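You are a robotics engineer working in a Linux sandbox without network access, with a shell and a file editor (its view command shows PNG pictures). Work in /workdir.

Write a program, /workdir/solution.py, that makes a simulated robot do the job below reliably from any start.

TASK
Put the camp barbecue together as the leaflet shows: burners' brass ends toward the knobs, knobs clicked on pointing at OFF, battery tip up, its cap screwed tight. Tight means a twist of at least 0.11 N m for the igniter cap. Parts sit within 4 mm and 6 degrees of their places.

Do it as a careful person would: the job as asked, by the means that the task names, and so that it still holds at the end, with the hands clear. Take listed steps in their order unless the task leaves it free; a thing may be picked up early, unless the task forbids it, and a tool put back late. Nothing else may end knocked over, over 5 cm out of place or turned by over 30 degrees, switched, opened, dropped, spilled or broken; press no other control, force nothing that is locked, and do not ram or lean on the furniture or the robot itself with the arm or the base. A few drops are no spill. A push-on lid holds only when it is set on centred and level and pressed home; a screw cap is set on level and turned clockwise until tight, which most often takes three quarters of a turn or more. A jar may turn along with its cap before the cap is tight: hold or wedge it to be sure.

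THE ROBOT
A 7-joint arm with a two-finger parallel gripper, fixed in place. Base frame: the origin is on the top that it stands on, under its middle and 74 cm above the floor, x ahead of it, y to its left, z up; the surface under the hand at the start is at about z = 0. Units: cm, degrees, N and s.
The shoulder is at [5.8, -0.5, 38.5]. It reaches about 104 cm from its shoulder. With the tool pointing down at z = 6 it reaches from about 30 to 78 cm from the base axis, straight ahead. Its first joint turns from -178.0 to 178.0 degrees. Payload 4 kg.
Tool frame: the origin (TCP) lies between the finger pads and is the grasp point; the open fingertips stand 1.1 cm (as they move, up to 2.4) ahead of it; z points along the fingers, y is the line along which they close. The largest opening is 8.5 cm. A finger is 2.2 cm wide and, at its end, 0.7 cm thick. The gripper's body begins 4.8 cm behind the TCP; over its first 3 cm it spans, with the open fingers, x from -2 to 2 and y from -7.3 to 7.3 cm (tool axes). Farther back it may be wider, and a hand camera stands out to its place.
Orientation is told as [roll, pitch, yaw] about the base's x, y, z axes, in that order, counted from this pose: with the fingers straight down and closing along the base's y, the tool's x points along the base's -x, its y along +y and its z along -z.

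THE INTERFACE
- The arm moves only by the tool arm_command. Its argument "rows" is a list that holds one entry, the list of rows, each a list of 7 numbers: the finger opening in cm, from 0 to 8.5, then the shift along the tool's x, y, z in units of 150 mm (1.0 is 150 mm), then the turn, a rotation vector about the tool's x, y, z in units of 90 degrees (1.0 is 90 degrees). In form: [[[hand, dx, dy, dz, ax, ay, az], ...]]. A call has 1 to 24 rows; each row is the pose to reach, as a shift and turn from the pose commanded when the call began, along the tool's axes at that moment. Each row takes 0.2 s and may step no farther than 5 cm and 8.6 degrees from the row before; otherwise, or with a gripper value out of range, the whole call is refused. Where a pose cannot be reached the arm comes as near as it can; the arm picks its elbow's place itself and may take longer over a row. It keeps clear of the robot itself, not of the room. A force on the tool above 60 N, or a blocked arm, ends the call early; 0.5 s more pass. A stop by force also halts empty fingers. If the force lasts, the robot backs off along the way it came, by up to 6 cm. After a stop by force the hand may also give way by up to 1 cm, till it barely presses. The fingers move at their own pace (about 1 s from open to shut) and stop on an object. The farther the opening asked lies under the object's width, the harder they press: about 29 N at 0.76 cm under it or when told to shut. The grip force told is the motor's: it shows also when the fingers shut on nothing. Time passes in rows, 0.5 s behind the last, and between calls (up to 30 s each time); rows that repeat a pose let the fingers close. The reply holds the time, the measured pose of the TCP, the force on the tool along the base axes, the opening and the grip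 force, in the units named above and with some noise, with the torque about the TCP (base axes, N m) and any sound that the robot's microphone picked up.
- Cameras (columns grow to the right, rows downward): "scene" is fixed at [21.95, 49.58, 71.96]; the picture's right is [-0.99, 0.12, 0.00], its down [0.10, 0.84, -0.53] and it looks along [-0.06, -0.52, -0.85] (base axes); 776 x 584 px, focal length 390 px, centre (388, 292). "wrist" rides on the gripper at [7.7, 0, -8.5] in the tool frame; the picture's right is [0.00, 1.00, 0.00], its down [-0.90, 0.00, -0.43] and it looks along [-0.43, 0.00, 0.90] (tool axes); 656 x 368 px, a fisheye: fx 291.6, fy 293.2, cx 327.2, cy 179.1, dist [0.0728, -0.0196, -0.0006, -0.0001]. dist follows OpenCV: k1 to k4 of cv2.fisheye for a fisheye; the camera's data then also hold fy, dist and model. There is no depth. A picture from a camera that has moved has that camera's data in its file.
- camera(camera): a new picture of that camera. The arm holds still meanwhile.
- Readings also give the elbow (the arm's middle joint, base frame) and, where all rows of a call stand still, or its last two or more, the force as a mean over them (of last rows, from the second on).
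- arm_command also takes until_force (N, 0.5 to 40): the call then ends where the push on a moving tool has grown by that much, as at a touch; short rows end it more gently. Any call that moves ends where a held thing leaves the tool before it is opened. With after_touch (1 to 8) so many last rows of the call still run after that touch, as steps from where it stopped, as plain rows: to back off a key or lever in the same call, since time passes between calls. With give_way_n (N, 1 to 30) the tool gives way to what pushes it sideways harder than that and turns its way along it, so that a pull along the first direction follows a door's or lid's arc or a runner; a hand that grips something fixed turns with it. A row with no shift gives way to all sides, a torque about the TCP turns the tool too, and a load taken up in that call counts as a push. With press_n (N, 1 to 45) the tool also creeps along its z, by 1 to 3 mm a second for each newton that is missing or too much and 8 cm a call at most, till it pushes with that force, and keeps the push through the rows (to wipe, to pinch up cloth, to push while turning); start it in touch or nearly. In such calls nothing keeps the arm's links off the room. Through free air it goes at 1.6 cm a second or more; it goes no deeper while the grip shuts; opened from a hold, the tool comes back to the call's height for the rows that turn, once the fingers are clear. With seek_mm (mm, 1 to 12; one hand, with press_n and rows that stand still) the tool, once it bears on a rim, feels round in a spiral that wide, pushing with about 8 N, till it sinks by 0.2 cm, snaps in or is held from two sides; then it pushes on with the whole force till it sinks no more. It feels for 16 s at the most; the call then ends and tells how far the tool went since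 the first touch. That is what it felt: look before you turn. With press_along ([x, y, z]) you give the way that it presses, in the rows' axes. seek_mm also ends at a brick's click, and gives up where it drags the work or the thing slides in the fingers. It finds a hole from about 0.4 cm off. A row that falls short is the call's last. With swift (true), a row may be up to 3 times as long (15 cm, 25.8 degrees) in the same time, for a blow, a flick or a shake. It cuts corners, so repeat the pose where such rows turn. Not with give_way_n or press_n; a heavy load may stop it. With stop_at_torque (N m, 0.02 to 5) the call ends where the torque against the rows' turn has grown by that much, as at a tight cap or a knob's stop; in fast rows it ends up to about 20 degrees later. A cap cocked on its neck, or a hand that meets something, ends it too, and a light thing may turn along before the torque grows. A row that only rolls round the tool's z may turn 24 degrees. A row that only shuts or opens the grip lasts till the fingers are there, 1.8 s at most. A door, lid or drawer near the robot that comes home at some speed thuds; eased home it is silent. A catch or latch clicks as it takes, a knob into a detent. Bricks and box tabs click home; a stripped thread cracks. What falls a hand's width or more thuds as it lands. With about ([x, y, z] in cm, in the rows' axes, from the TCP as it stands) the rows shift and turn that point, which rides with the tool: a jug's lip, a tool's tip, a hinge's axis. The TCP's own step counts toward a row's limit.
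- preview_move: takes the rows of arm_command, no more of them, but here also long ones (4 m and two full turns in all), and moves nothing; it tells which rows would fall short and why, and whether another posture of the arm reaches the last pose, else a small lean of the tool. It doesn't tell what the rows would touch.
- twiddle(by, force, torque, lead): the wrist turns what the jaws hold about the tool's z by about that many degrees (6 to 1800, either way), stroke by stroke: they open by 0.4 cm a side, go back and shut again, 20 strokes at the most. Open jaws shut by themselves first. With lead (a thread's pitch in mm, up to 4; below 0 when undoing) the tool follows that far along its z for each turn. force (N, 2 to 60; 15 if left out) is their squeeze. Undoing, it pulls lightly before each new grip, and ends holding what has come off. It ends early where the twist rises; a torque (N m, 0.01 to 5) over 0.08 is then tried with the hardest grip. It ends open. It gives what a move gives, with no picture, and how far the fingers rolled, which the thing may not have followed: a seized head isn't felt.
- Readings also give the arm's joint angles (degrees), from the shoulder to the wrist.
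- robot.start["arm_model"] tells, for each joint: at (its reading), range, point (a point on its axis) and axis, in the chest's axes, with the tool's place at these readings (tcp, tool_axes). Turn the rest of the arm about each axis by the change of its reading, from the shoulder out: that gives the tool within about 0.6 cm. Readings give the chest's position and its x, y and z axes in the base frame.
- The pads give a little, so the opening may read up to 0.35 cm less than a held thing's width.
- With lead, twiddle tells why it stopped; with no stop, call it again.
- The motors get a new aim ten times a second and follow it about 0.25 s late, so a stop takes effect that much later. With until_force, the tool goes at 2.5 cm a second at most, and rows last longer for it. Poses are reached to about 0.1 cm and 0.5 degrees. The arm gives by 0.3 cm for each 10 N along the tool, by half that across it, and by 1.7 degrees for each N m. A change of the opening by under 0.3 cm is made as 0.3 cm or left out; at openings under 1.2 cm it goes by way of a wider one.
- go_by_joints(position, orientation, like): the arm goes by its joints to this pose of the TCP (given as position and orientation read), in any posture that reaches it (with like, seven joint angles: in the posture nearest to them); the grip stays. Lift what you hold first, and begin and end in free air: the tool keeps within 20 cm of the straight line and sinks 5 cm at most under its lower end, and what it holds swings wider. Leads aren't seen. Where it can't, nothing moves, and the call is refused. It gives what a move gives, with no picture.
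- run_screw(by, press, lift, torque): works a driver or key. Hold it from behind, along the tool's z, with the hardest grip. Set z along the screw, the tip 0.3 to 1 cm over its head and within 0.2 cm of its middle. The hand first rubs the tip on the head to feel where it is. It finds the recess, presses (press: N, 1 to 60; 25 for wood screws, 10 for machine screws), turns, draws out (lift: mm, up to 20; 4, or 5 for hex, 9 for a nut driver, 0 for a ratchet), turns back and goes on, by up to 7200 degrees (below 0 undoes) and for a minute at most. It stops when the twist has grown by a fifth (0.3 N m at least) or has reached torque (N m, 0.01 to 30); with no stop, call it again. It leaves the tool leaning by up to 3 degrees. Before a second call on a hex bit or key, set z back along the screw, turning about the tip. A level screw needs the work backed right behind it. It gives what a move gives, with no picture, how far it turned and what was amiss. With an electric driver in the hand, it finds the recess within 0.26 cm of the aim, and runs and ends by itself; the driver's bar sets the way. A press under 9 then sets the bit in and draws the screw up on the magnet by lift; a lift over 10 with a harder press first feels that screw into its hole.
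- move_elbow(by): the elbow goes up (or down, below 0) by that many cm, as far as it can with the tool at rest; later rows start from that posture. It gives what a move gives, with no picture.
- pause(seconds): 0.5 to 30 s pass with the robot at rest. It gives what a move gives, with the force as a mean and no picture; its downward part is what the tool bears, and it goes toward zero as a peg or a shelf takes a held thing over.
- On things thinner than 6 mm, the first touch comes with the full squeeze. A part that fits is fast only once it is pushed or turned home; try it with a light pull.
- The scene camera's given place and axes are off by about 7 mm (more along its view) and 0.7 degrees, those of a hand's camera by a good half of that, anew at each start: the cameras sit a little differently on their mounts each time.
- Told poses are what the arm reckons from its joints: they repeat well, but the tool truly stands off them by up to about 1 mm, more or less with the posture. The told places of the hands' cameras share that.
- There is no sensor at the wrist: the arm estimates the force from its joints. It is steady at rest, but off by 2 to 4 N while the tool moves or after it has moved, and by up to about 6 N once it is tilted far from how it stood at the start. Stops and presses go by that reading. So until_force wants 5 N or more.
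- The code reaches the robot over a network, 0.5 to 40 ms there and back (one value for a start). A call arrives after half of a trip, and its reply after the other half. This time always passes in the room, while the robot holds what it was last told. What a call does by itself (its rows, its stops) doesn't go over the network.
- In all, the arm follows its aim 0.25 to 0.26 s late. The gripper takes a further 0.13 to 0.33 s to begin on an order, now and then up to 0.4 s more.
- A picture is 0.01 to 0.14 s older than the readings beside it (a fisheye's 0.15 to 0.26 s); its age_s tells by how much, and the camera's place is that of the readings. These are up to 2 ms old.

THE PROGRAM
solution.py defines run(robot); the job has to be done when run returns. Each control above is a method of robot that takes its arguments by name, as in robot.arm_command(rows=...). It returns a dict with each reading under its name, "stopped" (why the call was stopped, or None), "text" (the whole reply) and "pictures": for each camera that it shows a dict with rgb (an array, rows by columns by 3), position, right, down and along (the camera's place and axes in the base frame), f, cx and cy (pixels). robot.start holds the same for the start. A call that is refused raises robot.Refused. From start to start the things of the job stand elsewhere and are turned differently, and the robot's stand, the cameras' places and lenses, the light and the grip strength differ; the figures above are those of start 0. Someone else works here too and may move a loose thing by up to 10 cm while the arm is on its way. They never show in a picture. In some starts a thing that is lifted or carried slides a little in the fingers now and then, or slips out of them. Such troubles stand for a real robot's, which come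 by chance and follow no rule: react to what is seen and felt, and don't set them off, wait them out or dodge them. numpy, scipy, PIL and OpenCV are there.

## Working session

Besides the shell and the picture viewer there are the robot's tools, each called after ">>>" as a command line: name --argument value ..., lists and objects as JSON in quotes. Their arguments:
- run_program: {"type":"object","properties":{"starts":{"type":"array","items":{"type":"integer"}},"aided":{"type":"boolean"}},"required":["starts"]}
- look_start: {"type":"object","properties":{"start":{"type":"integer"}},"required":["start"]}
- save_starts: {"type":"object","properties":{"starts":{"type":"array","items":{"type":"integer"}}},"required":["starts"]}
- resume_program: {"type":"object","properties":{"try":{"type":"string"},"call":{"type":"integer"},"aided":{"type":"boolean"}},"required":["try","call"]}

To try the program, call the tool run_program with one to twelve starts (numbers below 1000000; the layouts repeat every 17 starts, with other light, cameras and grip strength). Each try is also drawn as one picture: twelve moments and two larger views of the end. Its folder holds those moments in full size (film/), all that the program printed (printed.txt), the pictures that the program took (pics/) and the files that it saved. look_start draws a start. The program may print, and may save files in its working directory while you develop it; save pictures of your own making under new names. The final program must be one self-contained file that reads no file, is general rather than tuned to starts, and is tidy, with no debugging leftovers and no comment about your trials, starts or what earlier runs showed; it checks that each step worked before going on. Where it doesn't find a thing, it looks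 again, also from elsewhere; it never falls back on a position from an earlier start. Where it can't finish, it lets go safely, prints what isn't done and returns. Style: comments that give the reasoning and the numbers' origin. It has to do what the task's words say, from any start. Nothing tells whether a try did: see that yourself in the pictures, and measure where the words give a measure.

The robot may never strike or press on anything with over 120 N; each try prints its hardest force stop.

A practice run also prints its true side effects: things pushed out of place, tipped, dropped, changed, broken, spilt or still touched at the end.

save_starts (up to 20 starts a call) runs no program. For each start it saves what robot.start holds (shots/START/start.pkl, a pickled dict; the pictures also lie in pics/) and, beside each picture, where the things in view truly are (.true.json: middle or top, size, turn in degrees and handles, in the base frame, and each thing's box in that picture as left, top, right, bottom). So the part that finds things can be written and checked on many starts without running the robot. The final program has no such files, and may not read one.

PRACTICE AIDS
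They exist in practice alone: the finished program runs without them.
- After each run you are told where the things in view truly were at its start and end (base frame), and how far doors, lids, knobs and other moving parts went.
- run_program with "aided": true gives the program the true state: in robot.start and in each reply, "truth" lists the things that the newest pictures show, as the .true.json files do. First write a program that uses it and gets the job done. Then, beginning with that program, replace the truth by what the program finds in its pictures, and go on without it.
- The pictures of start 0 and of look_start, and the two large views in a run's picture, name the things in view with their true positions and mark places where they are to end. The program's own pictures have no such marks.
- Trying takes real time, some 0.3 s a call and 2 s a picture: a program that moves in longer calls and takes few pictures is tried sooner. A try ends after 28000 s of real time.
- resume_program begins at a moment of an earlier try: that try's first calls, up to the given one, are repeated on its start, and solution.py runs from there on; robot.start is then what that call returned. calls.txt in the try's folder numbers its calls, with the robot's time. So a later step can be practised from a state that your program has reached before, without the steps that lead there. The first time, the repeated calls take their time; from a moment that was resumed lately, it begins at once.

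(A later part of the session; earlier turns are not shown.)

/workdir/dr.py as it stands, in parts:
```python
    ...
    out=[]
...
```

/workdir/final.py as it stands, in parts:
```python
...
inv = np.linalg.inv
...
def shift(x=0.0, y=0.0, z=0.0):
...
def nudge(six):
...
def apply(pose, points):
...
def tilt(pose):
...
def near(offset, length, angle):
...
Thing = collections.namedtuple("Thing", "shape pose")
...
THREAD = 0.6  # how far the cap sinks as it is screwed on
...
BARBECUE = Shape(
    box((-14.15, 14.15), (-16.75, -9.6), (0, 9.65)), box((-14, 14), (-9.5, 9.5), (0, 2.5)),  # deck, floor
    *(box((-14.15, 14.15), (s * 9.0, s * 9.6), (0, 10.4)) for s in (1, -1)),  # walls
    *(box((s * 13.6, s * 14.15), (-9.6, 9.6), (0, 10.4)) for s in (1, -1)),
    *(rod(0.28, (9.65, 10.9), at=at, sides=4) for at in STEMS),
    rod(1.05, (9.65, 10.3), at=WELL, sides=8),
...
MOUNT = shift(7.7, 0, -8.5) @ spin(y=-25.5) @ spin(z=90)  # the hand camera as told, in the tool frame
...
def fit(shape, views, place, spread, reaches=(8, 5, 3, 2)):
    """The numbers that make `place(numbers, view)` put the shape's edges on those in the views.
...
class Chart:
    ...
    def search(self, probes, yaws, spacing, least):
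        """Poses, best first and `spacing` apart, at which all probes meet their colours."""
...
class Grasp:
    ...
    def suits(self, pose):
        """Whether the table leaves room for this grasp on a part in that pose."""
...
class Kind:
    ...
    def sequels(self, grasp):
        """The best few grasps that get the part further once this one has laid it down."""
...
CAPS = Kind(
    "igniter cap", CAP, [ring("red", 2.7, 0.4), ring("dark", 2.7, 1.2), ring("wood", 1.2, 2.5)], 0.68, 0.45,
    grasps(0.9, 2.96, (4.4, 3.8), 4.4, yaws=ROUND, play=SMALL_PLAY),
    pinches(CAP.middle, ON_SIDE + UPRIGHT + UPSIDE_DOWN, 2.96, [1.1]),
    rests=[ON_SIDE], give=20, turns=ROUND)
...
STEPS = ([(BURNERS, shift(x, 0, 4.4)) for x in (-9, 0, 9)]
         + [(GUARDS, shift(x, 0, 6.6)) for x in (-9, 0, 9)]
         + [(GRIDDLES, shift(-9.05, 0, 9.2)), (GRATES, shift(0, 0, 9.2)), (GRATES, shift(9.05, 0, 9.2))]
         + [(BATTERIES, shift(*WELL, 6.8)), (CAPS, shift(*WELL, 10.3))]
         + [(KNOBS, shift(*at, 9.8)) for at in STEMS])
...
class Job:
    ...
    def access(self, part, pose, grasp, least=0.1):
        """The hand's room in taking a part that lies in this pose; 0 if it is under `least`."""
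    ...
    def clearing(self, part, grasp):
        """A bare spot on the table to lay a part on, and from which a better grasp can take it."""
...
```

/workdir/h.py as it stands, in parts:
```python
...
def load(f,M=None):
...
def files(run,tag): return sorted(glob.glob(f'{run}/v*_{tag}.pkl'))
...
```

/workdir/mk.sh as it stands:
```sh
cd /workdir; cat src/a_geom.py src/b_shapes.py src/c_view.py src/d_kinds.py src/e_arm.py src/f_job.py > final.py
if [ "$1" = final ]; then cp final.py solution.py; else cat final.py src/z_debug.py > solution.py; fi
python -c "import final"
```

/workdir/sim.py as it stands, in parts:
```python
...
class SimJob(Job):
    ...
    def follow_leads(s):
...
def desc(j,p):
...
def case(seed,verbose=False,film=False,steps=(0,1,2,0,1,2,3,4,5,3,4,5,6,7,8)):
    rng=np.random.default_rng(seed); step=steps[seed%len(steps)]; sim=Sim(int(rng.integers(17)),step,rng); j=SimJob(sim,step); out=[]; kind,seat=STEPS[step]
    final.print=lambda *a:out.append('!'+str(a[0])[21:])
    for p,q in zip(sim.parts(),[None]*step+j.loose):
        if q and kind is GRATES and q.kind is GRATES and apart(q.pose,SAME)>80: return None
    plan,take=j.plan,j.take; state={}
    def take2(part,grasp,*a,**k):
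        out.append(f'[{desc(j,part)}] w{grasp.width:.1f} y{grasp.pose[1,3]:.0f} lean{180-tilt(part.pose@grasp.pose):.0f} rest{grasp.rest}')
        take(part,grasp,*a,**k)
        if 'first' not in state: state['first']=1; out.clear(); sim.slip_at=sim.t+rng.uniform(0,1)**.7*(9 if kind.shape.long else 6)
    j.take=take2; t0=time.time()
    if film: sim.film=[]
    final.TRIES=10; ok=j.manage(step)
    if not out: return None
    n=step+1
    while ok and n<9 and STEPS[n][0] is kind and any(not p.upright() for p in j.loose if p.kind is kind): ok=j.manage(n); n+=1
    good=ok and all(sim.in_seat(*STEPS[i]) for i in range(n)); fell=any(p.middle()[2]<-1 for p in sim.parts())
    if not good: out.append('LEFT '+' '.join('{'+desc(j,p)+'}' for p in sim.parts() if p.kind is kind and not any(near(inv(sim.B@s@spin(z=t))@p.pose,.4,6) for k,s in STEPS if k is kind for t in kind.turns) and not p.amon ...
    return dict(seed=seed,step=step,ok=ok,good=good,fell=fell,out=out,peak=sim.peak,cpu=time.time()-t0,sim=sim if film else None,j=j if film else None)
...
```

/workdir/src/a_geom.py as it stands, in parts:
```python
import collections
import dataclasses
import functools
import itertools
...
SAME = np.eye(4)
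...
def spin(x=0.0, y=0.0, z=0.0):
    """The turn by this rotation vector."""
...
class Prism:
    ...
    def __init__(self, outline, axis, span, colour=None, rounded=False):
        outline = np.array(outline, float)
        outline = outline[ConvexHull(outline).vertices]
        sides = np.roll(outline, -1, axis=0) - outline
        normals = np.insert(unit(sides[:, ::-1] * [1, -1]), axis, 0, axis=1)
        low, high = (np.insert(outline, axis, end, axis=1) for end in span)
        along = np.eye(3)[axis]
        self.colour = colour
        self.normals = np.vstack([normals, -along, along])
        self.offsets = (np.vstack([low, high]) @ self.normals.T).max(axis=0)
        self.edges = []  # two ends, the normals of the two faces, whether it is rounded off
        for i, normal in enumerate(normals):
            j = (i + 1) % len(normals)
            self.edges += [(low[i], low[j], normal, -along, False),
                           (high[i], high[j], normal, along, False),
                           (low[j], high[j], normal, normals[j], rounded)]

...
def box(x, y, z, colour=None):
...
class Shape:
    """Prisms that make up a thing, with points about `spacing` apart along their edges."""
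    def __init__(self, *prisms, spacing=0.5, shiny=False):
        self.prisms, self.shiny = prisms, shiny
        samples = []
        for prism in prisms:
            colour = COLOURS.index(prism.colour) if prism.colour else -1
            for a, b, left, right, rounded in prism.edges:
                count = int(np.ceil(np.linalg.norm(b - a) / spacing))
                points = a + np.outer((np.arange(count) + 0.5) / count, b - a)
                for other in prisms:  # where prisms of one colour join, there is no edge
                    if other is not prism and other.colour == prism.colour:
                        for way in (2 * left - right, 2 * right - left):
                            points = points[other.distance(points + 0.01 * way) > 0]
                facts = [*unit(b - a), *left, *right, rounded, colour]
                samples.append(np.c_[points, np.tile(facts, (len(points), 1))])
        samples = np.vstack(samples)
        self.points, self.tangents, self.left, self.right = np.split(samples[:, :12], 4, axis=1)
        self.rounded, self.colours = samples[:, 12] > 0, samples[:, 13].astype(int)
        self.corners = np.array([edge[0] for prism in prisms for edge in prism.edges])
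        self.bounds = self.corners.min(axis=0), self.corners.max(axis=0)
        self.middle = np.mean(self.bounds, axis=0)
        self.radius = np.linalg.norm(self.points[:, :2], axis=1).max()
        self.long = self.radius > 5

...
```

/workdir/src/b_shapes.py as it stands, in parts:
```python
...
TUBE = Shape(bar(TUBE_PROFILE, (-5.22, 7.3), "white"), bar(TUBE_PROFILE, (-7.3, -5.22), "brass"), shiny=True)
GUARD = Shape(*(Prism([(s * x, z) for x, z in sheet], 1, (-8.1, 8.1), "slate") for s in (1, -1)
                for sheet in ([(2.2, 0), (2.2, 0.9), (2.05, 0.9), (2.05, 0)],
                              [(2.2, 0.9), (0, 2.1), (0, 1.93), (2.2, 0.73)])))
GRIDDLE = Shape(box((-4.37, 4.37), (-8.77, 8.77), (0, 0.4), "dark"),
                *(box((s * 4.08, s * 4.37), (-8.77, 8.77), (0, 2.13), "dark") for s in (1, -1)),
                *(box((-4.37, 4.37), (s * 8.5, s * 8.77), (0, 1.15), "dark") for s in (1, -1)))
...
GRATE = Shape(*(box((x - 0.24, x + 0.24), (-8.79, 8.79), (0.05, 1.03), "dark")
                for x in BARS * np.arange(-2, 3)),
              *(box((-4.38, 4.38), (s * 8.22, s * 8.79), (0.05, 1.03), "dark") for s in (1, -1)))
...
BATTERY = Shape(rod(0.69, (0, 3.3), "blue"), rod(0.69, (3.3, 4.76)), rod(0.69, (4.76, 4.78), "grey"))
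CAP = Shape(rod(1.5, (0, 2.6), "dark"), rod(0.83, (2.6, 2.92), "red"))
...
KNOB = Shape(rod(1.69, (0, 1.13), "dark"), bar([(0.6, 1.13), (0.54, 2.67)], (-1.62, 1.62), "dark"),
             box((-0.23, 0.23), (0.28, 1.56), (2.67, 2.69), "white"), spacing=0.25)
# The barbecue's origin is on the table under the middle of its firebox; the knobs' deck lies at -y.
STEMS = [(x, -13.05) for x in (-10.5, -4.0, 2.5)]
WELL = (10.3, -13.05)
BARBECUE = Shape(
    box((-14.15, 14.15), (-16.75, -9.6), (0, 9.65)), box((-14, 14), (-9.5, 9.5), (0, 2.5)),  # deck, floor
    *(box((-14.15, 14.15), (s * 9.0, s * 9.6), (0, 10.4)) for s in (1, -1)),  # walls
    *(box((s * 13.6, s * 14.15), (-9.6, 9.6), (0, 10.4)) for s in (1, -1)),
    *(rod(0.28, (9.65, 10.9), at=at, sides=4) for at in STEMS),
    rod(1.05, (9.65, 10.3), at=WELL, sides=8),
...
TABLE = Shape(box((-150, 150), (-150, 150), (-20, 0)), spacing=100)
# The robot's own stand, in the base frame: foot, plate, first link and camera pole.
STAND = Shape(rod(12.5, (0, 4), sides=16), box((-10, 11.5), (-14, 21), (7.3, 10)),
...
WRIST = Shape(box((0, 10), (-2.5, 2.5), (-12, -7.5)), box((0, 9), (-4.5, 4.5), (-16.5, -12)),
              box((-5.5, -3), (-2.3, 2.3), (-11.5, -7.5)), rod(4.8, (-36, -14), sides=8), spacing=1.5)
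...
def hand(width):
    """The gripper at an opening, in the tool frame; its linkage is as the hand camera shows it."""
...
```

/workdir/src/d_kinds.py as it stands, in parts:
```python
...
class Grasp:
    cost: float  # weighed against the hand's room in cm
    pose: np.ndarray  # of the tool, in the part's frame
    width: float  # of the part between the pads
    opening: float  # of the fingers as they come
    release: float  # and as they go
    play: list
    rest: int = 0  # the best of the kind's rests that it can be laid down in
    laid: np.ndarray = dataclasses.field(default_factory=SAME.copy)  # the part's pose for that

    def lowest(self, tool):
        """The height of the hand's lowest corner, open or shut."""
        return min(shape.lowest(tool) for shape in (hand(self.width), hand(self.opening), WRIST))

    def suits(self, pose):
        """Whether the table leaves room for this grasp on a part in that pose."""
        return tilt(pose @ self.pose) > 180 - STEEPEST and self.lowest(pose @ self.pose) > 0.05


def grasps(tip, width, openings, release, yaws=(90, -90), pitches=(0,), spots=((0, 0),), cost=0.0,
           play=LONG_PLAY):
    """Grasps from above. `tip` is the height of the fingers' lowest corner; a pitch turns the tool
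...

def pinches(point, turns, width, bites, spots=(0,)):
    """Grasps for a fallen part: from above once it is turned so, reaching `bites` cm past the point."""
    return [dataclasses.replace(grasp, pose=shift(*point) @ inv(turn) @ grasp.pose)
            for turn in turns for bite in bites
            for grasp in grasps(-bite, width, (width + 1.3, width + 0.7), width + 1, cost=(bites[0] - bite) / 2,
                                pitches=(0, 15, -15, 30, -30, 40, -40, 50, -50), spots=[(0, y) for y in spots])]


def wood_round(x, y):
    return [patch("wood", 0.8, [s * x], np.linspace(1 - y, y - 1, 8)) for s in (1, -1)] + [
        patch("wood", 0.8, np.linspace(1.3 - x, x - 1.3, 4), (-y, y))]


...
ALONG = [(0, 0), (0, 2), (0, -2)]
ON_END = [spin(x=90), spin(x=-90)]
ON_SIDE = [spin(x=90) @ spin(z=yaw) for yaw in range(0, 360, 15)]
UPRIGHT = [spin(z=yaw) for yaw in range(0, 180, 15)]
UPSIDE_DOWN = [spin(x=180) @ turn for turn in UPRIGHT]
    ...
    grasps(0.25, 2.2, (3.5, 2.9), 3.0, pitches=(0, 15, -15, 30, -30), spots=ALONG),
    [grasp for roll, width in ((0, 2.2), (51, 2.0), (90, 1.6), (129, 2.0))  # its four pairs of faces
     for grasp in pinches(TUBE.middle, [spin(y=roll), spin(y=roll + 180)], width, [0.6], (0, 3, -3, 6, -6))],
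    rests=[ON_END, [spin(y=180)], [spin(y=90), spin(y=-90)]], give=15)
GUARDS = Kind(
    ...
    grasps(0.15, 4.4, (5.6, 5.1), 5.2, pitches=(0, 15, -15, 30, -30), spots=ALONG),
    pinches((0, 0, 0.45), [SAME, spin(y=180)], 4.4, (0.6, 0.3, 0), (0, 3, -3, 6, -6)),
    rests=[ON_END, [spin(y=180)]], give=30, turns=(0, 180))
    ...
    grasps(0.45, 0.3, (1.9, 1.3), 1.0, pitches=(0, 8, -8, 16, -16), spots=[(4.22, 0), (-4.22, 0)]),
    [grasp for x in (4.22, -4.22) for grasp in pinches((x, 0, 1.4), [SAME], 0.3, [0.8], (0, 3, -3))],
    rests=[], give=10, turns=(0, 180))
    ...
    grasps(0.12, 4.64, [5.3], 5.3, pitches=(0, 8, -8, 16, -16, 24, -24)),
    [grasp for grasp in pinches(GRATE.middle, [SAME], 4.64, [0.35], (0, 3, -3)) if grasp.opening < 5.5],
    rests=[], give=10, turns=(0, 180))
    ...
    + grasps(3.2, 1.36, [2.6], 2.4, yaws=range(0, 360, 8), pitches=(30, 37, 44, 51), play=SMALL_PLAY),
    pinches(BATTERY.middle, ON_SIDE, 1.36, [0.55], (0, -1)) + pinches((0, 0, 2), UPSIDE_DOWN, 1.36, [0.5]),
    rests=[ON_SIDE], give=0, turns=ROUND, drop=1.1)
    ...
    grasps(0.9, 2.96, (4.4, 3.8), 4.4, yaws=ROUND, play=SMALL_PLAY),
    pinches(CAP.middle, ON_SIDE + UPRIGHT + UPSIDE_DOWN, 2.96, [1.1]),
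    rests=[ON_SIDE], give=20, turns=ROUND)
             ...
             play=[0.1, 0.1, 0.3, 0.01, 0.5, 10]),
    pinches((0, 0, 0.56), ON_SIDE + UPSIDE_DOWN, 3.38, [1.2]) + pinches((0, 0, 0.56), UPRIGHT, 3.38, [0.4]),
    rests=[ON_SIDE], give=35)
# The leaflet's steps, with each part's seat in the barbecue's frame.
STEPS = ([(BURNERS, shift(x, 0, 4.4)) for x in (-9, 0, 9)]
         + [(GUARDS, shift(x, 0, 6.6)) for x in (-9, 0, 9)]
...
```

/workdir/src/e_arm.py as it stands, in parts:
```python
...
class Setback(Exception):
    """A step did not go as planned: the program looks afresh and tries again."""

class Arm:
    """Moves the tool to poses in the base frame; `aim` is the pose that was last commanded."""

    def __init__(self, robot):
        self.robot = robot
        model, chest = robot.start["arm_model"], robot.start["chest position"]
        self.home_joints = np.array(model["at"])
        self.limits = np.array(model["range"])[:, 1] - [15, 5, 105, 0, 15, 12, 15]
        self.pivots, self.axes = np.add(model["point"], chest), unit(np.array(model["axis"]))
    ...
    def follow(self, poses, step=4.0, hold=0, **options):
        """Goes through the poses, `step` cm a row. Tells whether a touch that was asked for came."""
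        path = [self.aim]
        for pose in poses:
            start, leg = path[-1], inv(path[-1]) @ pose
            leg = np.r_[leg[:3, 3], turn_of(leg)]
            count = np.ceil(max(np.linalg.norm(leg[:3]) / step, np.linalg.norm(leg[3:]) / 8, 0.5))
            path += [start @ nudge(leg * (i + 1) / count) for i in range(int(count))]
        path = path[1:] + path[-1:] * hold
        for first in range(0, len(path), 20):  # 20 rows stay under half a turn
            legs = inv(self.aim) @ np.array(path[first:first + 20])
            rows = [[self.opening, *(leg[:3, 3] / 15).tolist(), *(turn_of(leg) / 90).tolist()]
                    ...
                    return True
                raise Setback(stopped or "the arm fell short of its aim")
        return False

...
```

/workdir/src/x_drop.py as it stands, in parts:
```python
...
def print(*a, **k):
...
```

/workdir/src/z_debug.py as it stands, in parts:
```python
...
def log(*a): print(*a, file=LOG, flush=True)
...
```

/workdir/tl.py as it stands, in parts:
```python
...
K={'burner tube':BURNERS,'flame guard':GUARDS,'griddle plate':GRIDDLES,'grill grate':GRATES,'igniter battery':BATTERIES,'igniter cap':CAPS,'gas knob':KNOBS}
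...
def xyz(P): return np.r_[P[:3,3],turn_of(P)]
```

```bash
cat /tmp/bash_jobs.1000/e55fc5774c11/stdout | cut -c1-300; grep -c rest1 /workdir/tmp/s.txt;  grep GOOD /workdir/tmp/s.txt | grep -E 'rest[1-3]' | cut -c1-330
```

```text
      6 FAIL      90 GOOD 
0 step 0 FAIL peak6 cpu20 !lost [[20.5 -17. 0.8] yaw3 pitch0 roll-0] w2.2 y-0 lean15 rest0 !noroom LEFT {[28.1 -18.8 0.8] yaw-4 pitch-0 roll-180}
24 step 3 FAIL peak59 cpu16 !lost [[-5. -7.1 9.4] yaw1 pitch-55 roll-1] w4.4 y0 lean55 rest0 !lost !noroom LEFT {[-5.9 -5.9 9.7] yaw-118 pitch19 roll112}
30 step 0 FAIL peak6 cpu23 !lost [[27.2 -17. 0.8] yaw4 pitch0 roll-0] w2.2 y-6 lean0 rest0 [[54.5 -24.3 0.8] yaw-103 pitch0 roll-0] w2.2 y0 lean0 rest0 !noroom LEFT {[24.2 -14.7 0.8] yaw8 pitch-0 roll0}
33 step 0 FAIL peak60 cpu126 !slipped [[-9.1 -0.1 5.4] yaw-1 pitch-1 roll90] w2.0 y-0 lean41 rest0 !force !lost !noroom LEFT {[19.4 -1.6 6.6] yaw-91 pitch-57 roll179}
45 step 0 FAIL peak7 cpu194 !lost [[-8.5 -0. 5.6] yaw0 pitch-0 roll125] w1.6 y0 lean35 rest3 [[30.4 -16.6 0.8] yaw-6 pitch0 roll-0] w2.2 y0 lean0 rest0 [[19.9 -18.7 0.8] yaw1 pitch0 roll-0] w2.2 y0 lean0 rest0 [[54.5 1.5 1.3] yaw-76 pitch1 roll91] w1.6 y0 lean2 rest3 [[54.9 1.5 1.1] yaw-76 pitch-0 r
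75 step 0 FAIL peak13 cpu212 !lost [[-10.6 -0.2 5.8] yaw-17 pitch-6 roll-12] w2.0 y-0 lean40 rest0 [[20.8 -16.8 0.8] yaw2 pitch0 roll-0] w2.2 y-2 lean0 rest0 [[53.1 1.8 0.8] yaw-103 pitch1 roll178] w2.2 y0 lean2 rest2 [[31.8 -15.9 0.8] yaw-5 pitch0 roll-0] w2.2 y0 lean0 rest0 [[56.3 1.4 0.9] yaw-75 
8
9 step 3 GOOD peak7 cpu27 !lost [[37.8 -13.5 1.1] yaw6 pitch0 roll-0] w4.4 y0 lean0 rest0 [[44.5 -18.2 1.1] yaw-1 pitch0 roll-0] w4.4 y0 lean0 rest0 !noroom [[22.1 -24.5 1. ] yaw-9 pitch0 roll-152] w4.4 y2 lean48 rest1 [[33.3 -21.9 8.1] yaw55 pitch-89 roll-77] w4.4 y-1 lean50 rest0 !there is no free way [[33.1 -21.7 8.1] yaw-49 
18 step 0 GOOD peak8 cpu74 !lost [[5.4 -13.3 10.7] yaw-3 pitch6 roll180] w2.2 y-6 lean6 rest2 [[30.4 -16.4 0.8] yaw-5 pitch-0 roll6] w2.2 y0 lean6 rest0 [[19.9 -18.8 0.8] yaw1 pitch0 roll-0] w2.2 y0 lean0 rest0 [[54.6 1.6 0.7] yaw-76 pitch0 roll-180] w2.2 y0 lean0 rest2 [[54.8 1.5 1. ] yaw-75 pitch-2 roll-178] w2.2 y0 lean3 rest
51 step 3 GOOD peak7 cpu19 !lost [[46.3 -13.8 1. ] yaw-4 pitch0 roll-0] w4.4 y0 lean0 rest0 [[59.7 -20.4 1. ] yaw-85 pitch0 roll-0] w4.4 y0 lean0 rest0 [[21. -18.2 1.1] yaw-16 pitch1 roll-149] w4.4 y7 lean48 rest1 [[30.4 -21.1 1. ] yaw136 pitch0 roll-0] w4.4 y0 lean0 rest0
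68 step 5 GOOD peak6 cpu18 !lost !noroom [[23.8 -9.3 1.1] yaw-16 pitch-1 roll-151] w4.4 y1 lean49 rest1 [[34.9 -12.2 8. ] yaw-33 pitch90 roll171] w4.4 y1 lean50 rest0 [[38.7 -12.4 1. ] yaw136 pitch0 roll-0] w4.4 y0 lean0 rest0
85 step 4 GOOD peak7 cpu26 !lost [[60.5 -15. 1. ] yaw174 pitch0 roll-0] w4.4 y0 lean0 rest0 [[19.3 -14.2 0.9] yaw-14 pitch-0 roll152] w4.4 y-7 lean47 rest1 !noroom !there is no free way [[21.9 -26. 1. ] yaw-47 pitch-0 roll152] w4.4 y-1 lean47 rest1 [[37. -22.2 8.1] yaw113 pitch-90 roll-20] w4.4 y-1 lean50 rest0 [[42.9 -16.4 1. ]
106 step 1 GOOD peak7 cpu14 !lost [[30. -22.9 0.8] yaw4 pitch0 roll-0] w2.2 y0 lean0 rest0 !noroom [[27.8 -13.7 0.7] yaw3 pitch0 roll180] w2.2 y-1 lean40 rest1 [[27. -26.1 7.3] yaw30 pitch-89 roll-70] w2.2 y-1 lean50 rest0 !noroom [[58.5 -24.2 0.8] yaw-76 pitch0 roll-0] w2.2 y0 lean0 rest0
107 step 2 GOOD peak8 cpu10 !lost [[8.5 0.2 5.5] yaw0 pitch1 roll-120] w1.6 y0 lean30 rest3 [[29. -6.5 1.1] yaw-11 pitch0 roll-88] w1.6 y-1 lean40 rest1 [[29. -14.3 7.3] yaw129 pitch-89 roll-9] w2.2 y-1 lean49 rest0 [[29. -18.2 0.8] yaw18 pitch0 roll-0] w2.2 y0 lean0 rest0
108 step 0 GOOD peak6 cpu12 !lost [[30. -18.1 0.8] yaw-2 pitch0 roll-0] w2.2 y0 lean0 rest0 [[25.3 -16.2 0.8] yaw-5 pitch0 roll-0] w2.2 y0 lean0 rest0 !noroom [[13.8 -29.7 0.9] yaw73 pitch-1 roll179] w2.2 y-1 lean49 rest1 [[27. -22.2 7.4] yaw-123 pitch-90 roll-50] w2.2 y-1 lean50 rest0 [[27. -18.2 0.8] yaw-16 pitch0 roll-0] w2.2
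```

```bash
cd /workdir; export OMP_NUM_THREADS=1; cat > tmp/a.py <<'E'
import sys; sys.path.insert(0,'.')
from sim import *
final.TRIES=3
src=open('sim.py').read()
for seed in eval(sys.argv[1]):
    r=case(seed,film=True); j=r['j']; kind=STEPS[r['step']][0]; j.follow_leads()
    print(seed,len(j.fitted),'robot',apply(inv(j.barbecue),[6,0,0]),[desc(j,p) for p in j.loose if p.kind is kind])
    for p in j.loose:
        if p.kind is kind:
            acc=[(g,j.access(p,p.pose,g)) for g in kind.rescues if g.suits(p.pose)]; print(' suits',len(acc),'access',collections.Counter(g.rest for g,a in acc if a),'direct',sum(j.access(p,p.pose,g)>0 for g in kind.grasps))
            for rest in range(4):
                gs=[g for g,a in acc if a and g.rest==rest][:3]
                for g in gs: 
                    c=j.clearing(p,g); print('   rest',rest,f'lean{180-tilt(p.pose@g.pose):.0f} y{g.pose[1,3]:.1f} sequels',len(kind.sequels(g)),c is not None and xyz(inv(j.barbecue)@c)[[0,1,5]])
E
sed -i 's/final.TRIES=10; ok/final.TRIES=NT; ok/; s/^MASS=/NT=int(__import__("os").environ.get("NT",10))\nMASS=/' sim.py; NT=4 python tmp/a.py '[0,30]' & NT=6 python tmp/a.py '[75]'; wait
```

```text
0 1 robot [27.65 15.33  0.  ] ['[ 25.3 -20.6   0.8] yaw-0 pitch1 roll4', '[ 28.3 -18.8   0.7] yaw-5 pitch-1 roll178']
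 suits 78 access Counter() direct 0
 suits 102 access Counter() direct 0
30 1 robot [31.66 26.08  0.  ] ['[ 21.6 -15.1   0.8] yaw9 pitch0 roll-0', '[ 24.2 -14.7   0.8] yaw8 pitch0 roll-0']
 suits 156 access Counter() direct 0
 suits 156 access Counter() direct 0
75 2 robot [28.5  25.37  0.  ] ['[56.7  1.6  0.8] yaw-74 pitch-0 roll-177']
 suits 156 access Counter({2: 104, 1: 24}) direct 0
   rest 1 lean40 y-0.9 sequels 4 False
   rest 1 lean50 y-1.1 sequels 4 False
   rest 1 lean40 y-0.9 sequels 4 False
   rest 2 lean3 y0.0 sequels 4 [ 56.6   1.5 -75. ]
   rest 2 lean3 y0.0 sequels 4 [ 56.6   1.5 -75. ]
   rest 2 lean3 y0.0 sequels 4 [ 56.6   1.5 -75. ]
```

```bash
cd /workdir; grep -E '^(124[89]|125[0-3]|130[5-9]|147[6-9]) ' runs/034_start133/err.txt | cut -c1-140; cat runs/03[134]*/err.txt | grep follow | sed -e 's/.*\] \[ *\(-\?[0-9]*\) .*\] [0-9.]* T\?$/\1/' | sort -n | tail -30 | tr '\n' ' '; export OMP_NUM_THREADS=1; cat > tmp/a.py <<'E'
import sys; sys.path.insert(0,'.')
from dr import *
# does the seat check reject empty seats? use the check of the step before
for run in sorted(glob.glob('runs/033*')+glob.glob('runs/034*')):
    o=[]
    for f in files(run,'check_seat'):
        v=load(f); n=v.d['step']; B=v.d['B']; v.screens=[Thing(BARBECUE,B)]
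        for kind,seat in STEPS[n-1:n+1]:
            if n<9 or n>13: continue
            S=B@seat@shift(z=-THREAD*(kind is CAPS)); nums,share=fit(kind.shape,[v],lambda x,_:S@nudge(x),[.5,.5,.3,2,2,10])
            o.append(f"{kind.name[-4:]}{'+' if seat is STEPS[n-1][1] else '0'} {share:.2f}{'' if near(nudge(nums),.7,5) else 'far'}")
    print(run[-3:],*o)
# mount estimates over a run
for run in ('runs/034_start133','runs/034_start132'):
    print([ (load(f).d['step'],xyz(inv(MOUNT)@load(f).d['M']).round(2).tolist()) for f in files(run,'survey')[::7][:12:2]])
E
python tmp/a.py
```

```text
1248 rest look [0. 0. 0.] err [ 0.   -0.03  0.01] [ 0.3 -0.4  0. ] [  13   37   14  102  -12   42 -109] 2291.3 
1249 grip look_down [0. 0. 0.] err [ 0.   -0.03  0.01] [ 0.3 -0.4  0. ] [  13   37   14  102  -12   42 -109] 2291.3 
1252 rest withdraw [0. 0. 0.] err [0.04 0.01 0.  ] [-0.  0.  0.] [  95   30  -25  110   15   52 -175] 2305.3 
1252 grip let_go [0. 0. 0.] err [0.04 0.01 0.  ] [-0.  0.  0.] [  95   30  -25  110   15   52 -175] 2305.3 
1253 follow let_go [-0.2  0.4  3.5] err [0.05 0.02 0.03] [ 0.  -0.  -0.1] [  92   27  -29  106   15   58 -175] 2306.7 
1305 grip look_down [0. 0. 0.] err [-0.07 -0.25 -0.07] [ 0.1 -0.  -0.2] [  15   37   18  102  -16   43 -106] 2389.9 
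1308 rest withdraw [0. 0. 0.] err [0.01 0.02 0.  ] [-0.1  0.1 -0. ] [  95   30  -24  109   14   52 -174] 2403.5 
1308 grip let_go [0. 0. 0.] err [0.01 0.02 0.  ] [-0.1  0.1 -0. ] [  95   30  -24  109   14   52 -174] 2403.5 
1309 follow let_go [-0.2  0.4  3.5] err [ 0.04 -0.04  0.03] [-0.1  0.1 -0. ] [  91   28  -29  106   14   58 -174] 2404.8 
1478 rest withdraw [0. 0. 0.] err [0.01 0.01 0.  ] [-0.1  0.1 -0.1] [  96   31  -23  110   14   50 -175] 2700.9 
1478 grip let_go [0. 0. 0.] err [0.01 0.01 0.  ] [-0.1  0.1 -0.1] [  96   31  -23  110   14   50 -175] 2700.9 
100 100 101 101 102 102 102 102 102 102 102 102 102 102 102 102 103 106 106 106 106 107 107 107 107 108 109 109 109 110 127 rate+ 0.27 tery0 0.00 tery+ 0.60  cap0 0.08  cap+ 0.72 knob0 0.01 knob+ 0.44 knob0 0.03 knob+ 0.50 knob0 0.03
128 rate+ 0.29 tery0 0.05 tery+ 0.59  cap0 0.13  cap+ 0.69 knob0 0.00 knob+ 0.46 knob0 0.06 knob+ 0.49 knob0 0.05
129 rate+ 0.31 tery0 0.00 tery+ 0.57  cap0 0.07  cap+ 0.67 knob0 0.00 knob+ 0.49 knob0 0.02 knob+ 0.47 knob0 0.04
130 rate+ 0.26 tery0 0.22 tery+ 0.58  cap0 0.08  cap+ 0.65 knob0 0.01 knob+ 0.51 knob0 0.06 knob+ 0.50 knob0 0.05
131 rate+ 0.28 tery0 0.00 knob+ 0.50 knob0 0.04 knob+ 0.50 knob0 0.05
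132
133 rate+ 0.27 tery0 0.00  cap+ 0.70 knob0 0.00 knob+ 0.47 knob0 0.03
134
[(0, [0.34, -0.24, -0.42, -0.01, -0.06, 0.28]), (2, [0.46, -0.25, -0.44, -0.03, -0.28, 0.61]), (8, [0.45, -0.25, -0.43, -0.03, -0.29, 0.81]), (9, [0.45, -0.24, -0.45, -0.06, -0.28, 0.87]), (10, [0.66, -0.23, -0.44, 0.0, -0.68, 1.24]), (12, [0.59, -0.2, -0.45, 0.01, -0.53, 1.24])]
[(0, [0.44, 0.01, 0.05, -0.2, -0.25, 0.19]), (0, [0.57, 0.0, 0.07, -0.19, -0.53, 0.59]), (0, [0.7, 0.06, 0.06, -0.11, -0.84, 0.98]), (0, [0.68, 0.07, 0.06, -0.08, -0.77, 0.63])]
```

```bash
cd /workdir; cat > tmp/a.py <<'E'
import glob,re,collections
import numpy as np
D=collections.defaultdict(list)
for f in glob.glob('runs/03*/log.txt'):
    L=open(f).read().split('\n')
    for i,l in enumerate(L):
        if 'fit check_seat' in l:
            m=[re.search(r'===== (\d+)',x) for x in L[i:i+2]]; m=[x for x in m if x]
            if m: D[int(m[0].group(1))].append(float(l.split()[-1]))
for k in sorted(D): print(k,len(D[k]),np.sort(D[k])[:4],np.median(D[k]))
E
python tmp/a.py; grep -c . runs/031_start119/log.txt; grep -m3 -i -E 'fit (check|verify|conf)' runs/031_start119/log.txt; cat tmp/seat.py | head -30
```

```text
1 27 [0.14 0.16 0.17 0.2 ] 0.3
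2 23 [0.25 0.28 0.36 0.36] 0.43
3 19 [0.19 0.22 0.27 0.28] 0.36
4 18 [0.12 0.13 0.14 0.16] 0.17
5 18 [0.11 0.12 0.12 0.13] 0.14500000000000002
6 16 [0.1  0.11 0.12 0.12] 0.12
7 14 [0.31 0.33 0.33 0.34] 0.445
8 13 [0.19 0.2  0.21 0.21] 0.21
9 11 [0.21 0.23 0.24 0.25] 0.26
10 9 [0.3  0.31 0.43 0.44] 0.53
11 10 [0.64 0.66 0.67 0.67] 0.68
12 9 [0.46 0.46 0.46 0.48] 0.49
13 7 [0.45 0.48 0.49 0.5 ] 0.5
14 7 [0.45 0.45 0.48 0.48] 0.48
201
     fit check_seat [ 0.04  0.15  0.04 -0.   -0.09  0.13] 0.27
     fit check_seat [ 0.08 -0.03  0.02 -0.08 -0.02  0.24] 0.38
     fit check_seat [-0.01 -0.15 -0.    0.01  0.1  -0.21] 0.32
import sys,re; sys.path.insert(0,'/workdir')
from h import *
D=collections.defaultdict(list)
for r in sorted(glob.glob(sys.argv[1])):
    L=open(r+'/log.txt').read().split('\n')
    for a,b in zip(L,L[1:]):
        if 'fit check_seat' in b and 'truth' in a:
            m=re.match(r'\s+truth v\d+ (.*?) \[(.*?)\] tilt (\d+)',a); t=np.array(m[2].split(),float); t[3]=(t[3]+90)%180-90
            n=re.search(r'\[(.*?)\] (\S+)',b); D[m[1]].append(np.r_[t,int(m[3]),np.array(n[1].split(),float),float(n[2])])
for k,v in D.items():
    v=np.array(v); print(k,len(v),'truth max',np.abs(v[:,:5]).max(0),'fit max',np.abs(v[:,5:11]).max(0),'share',np.percentile(v[:,11],[0,10,50]))
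```

```bash
cd /workdir; python - <<'E'
import re
def sub(p,a,b,n=1):
    s=open(p).read(); assert a in s,(p,a); open(p,'w').write(s.replace(a,b,n))
sub('src/a_geom.py','import collections\n','import collections\nimport contextlib\n')
# shapes
sub('src/b_shapes.py','''    box((-14.15, 14.15), (-16.75, -9.6), (0, 9.65)), box((-14, 14), (-9.5, 9.5), (0, 2.5)),  # deck, floor
    *(box((-14.15, 14.15), (s * 9.0, s * 9.6), (0, 10.4)) for s in (1, -1)),  # walls
    *(box((s * 13.6, s * 14.15), (-9.6, 9.6), (0, 10.4)) for s in (1, -1)),
''','''    box((-14.15, 14.15), (-16.75, -9.6), (0, 9.65)), box((-14, 14), (-9.5, 9.5), (0, 2.2)),  # deck, floor
    *(box((-14.15, 14.15), (s * 9.0, s * 9.6), (0, 10.4)) for s in (1, -1)),  # walls
    *(box((s * 13.6, s * 14.15), (-9.6, 9.6), (0, 10.4)) for s in (1, -1)),
    *(box((-14, 14), (s * y, s * 9.5), (0, z)) for y, z in ((7.5, 6.6), (8.3, 9.2)) for s in (1, -1)),  # ledges
    *(box((x - 1.6, x + 1.6), (s * 4.45, s * 4.95), (0, 6)) for x in BAYS for s in (1, -1)),  # burners' cradles
''')
sub('src/b_shapes.py','STEMS = [','BAYS = (-9, 0, 9)\nSTEMS = [')
sub('src/b_shapes.py','''# The robot's own stand''','''# The robot stands at the table's back edge. No picture covers what is behind that, so it counts as solid.
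BACKGROUND = Shape(box((-150, 150), (17, 60), (0, 100)), spacing=100)
# The robot's own stand''')
# kinds
s=open('src/d_kinds.py').read()
a=s.index('def pinches('); b=s.index('def wood_round')
s=s[:a]+'''def pinches(corners, turns, bites, spots=(0,)):
    """Grasps for a fallen part: from above once it is turned so, `bites` cm past where the pads meet it."""
    found = []
    for turn in turns:
        points = apply(turn, corners)
        left, right = (points[side * points[:, 0] > np.max(side * points[:, 0]) - 0.03].mean(axis=0) for side in (-1, 1))
        (width, _, step), (x, y, z) = right - left, (right + left) / 2
        if abs(step) < 0.7 * width:  # else the pads would slide off
            found += [dataclasses.replace(grasp, pose=inv(turn) @ shift(x, y, z) @ grasp.pose, firm=False)
                      for bite in bites
                      for grasp in grasps(-bite - abs(step) / 2, round(width, 1), (width + 1.3, width + 0.7), width + 1,
                                          pitches=(0, 15, -15, 30, -30, 40, -40, 50, -50), spots=[(0, y) for y in spots],
                                          cost=(bites[0] - bite) / 2 + abs(step) / width)]
    return found


'''+s[b:]
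s=s.replace('''    rest: int = 0  # the best''','''    firm: bool = True  # else the part may turn as the fingers shut
    rest: int = 0  # the best''')
s=s.replace('''(hand(self.width), hand(self.opening), WRIST)''','''(hand(self.width), hand(round(self.opening, 1)), WRIST)''')
s=s.replace('''ON_END = [''','''ANY_ROLL = [spin(y=roll) for roll in range(0, 360, 15)]
ON_END = [''')
s=s.replace('''    [grasp for roll, width in ((0, 2.2), (51, 2.0), (90, 1.6), (129, 2.0))  # its four pairs of faces
     for grasp in pinches(TUBE.middle, [spin(y=roll), spin(y=roll + 180)], width, [0.6], (0, 3, -3, 6, -6))],
''','''    pinches(TUBE.corners, ANY_ROLL, (0.6, 0.25), (0, 3, -3, 6, -6)),
''')
s=s.replace('''pinches((0, 0, 0.45), [SAME, spin(y=180)], 4.4, (0.6, 0.3, 0), (0, 3, -3, 6, -6))''','''pinches(GUARD.corners, ANY_ROLL, (0.6, 0.3, 0), (0, 3, -3, 6, -6))''')
s=s.replace('''    [grasp for x in (4.22, -4.22) for grasp in pinches((x, 0, 1.4), [SAME], 0.3, [0.8], (0, 3, -3))],''','''    [grasp for wall in GRIDDLE.prisms[1:3] for grasp in pinches(wall.corners, [SAME], [0.5], (0, 3, -3))],''')
s=s.replace('''    [grasp for grasp in pinches(GRATE.middle, [SAME], 4.64, [0.35], (0, 3, -3)) if grasp.opening < 5.5],''','''    [grasp for grasp in pinches(Shape(*GRATE.prisms[1:4]).corners, [SAME], [0.35], (0, 3, -3)) if grasp.opening < 5.5],''')
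s=s.replace('''    pinches(BATTERY.middle, ON_SIDE, 1.36, [0.55], (0, -1)) + pinches((0, 0, 2), UPSIDE_DOWN, 1.36, [0.5]),''','''    pinches(BATTERY.corners, ON_SIDE, [0.55], (0, -1)) + pinches(BATTERY.prisms[0].corners, UPSIDE_DOWN, [0.8]),''')
s=s.replace('''pinches(CAP.middle, ON_SIDE + UPRIGHT + UPSIDE_DOWN, 2.96, [1.1])''','''pinches(CAP.corners, ON_SIDE + UPRIGHT + UPSIDE_DOWN, [1.1])''')
s=s.replace('''pinches((0, 0, 0.56), ON_SIDE + UPSIDE_DOWN, 3.38, [1.2]) + pinches((0, 0, 0.56), UPRIGHT, 3.38, [0.4])''','''pinches(KNOB.corners, ON_SIDE + UPSIDE_DOWN, [1.2]) + pinches(KNOB.corners, UPRIGHT, [0.4])''')
s=s.replace('for x in (-9, 0, 9)','for x in BAYS')
open('src/d_kinds.py','w').write(s)
sub('src/b_shapes.py','''        self.colour = colour
        self.normals = np.vstack([normals, -along, along])
        self.offsets = (np.vstack([low, high]) @ self.normals.T).max(axis=0)''' if False else 'XXXX','') if False else None
sub('src/a_geom.py','''        self.colour = colour
''','''        self.colour, self.corners = colour, np.vstack([low, high])
''')
sub('src/a_geom.py','(np.vstack([low, high]) @ self.normals.T)','(self.corners @ self.normals.T)')
sub('src/a_geom.py','np.array([edge[0] for prism in prisms for edge in prism.edges])','np.vstack([prism.corners for prism in prisms])')
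sub('src/e_arm.py','''class Arm:''','''class FellShort(Setback):
    """A joint met its stop, or the arm kept clear of its stand."""


class Arm:''')
sub('src/e_arm.py','''                raise Setback(stopped or "the arm fell short of its aim")''','''                raise Setback(stopped) if stopped else FellShort("the arm fell short of its aim")''')
E
grep -n "class Prism" src/*.py; sh mk.sh; export OMP_NUM_THREADS=1; python - <<'E'
from tl import *
for k in K.values():
    t=time.time(); r=k.rescues; print(k.name,len(k.pinches),len(r),collections.Counter(g.rest for g in r),sorted({g.width for g in r}),round(time.time()-t,1))
E
```

```text
src/a_geom.py:101:class Prism:
burner 8640 5196 Counter({0: 2394, 1: 2160, 3: 428, 2: 214}) [np.float64(1.6), np.float64(1.9), np.float64(2.0), np.float64(2.1), np.float64(2.2), np.float64(2.3)] 3.9
flame guard 10800 7208 Counter({0: 4352, 1: 1920, 2: 936}) [np.float64(2.1), np.float64(2.6), np.float64(3.7), np.float64(4.3), np.float64(4.4), np.float64(4.5)] 4.8
griddle 216 208 Counter({0: 208}) [np.float64(0.3)] 0.1
grate 54 52 Counter({0: 52}) [np.float64(4.6)] 0.1
battery 2160 1632 Counter({1: 1248, 0: 384}) [np.float64(1.3)] 0.7
igniter cap 1728 1248 Counter({0: 768, 1: 480}) [np.float64(3.0)] 0.7
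knob 1728 1392 Counter({0: 872, 1: 520}) [np.float64(3.4)] 0.8
```

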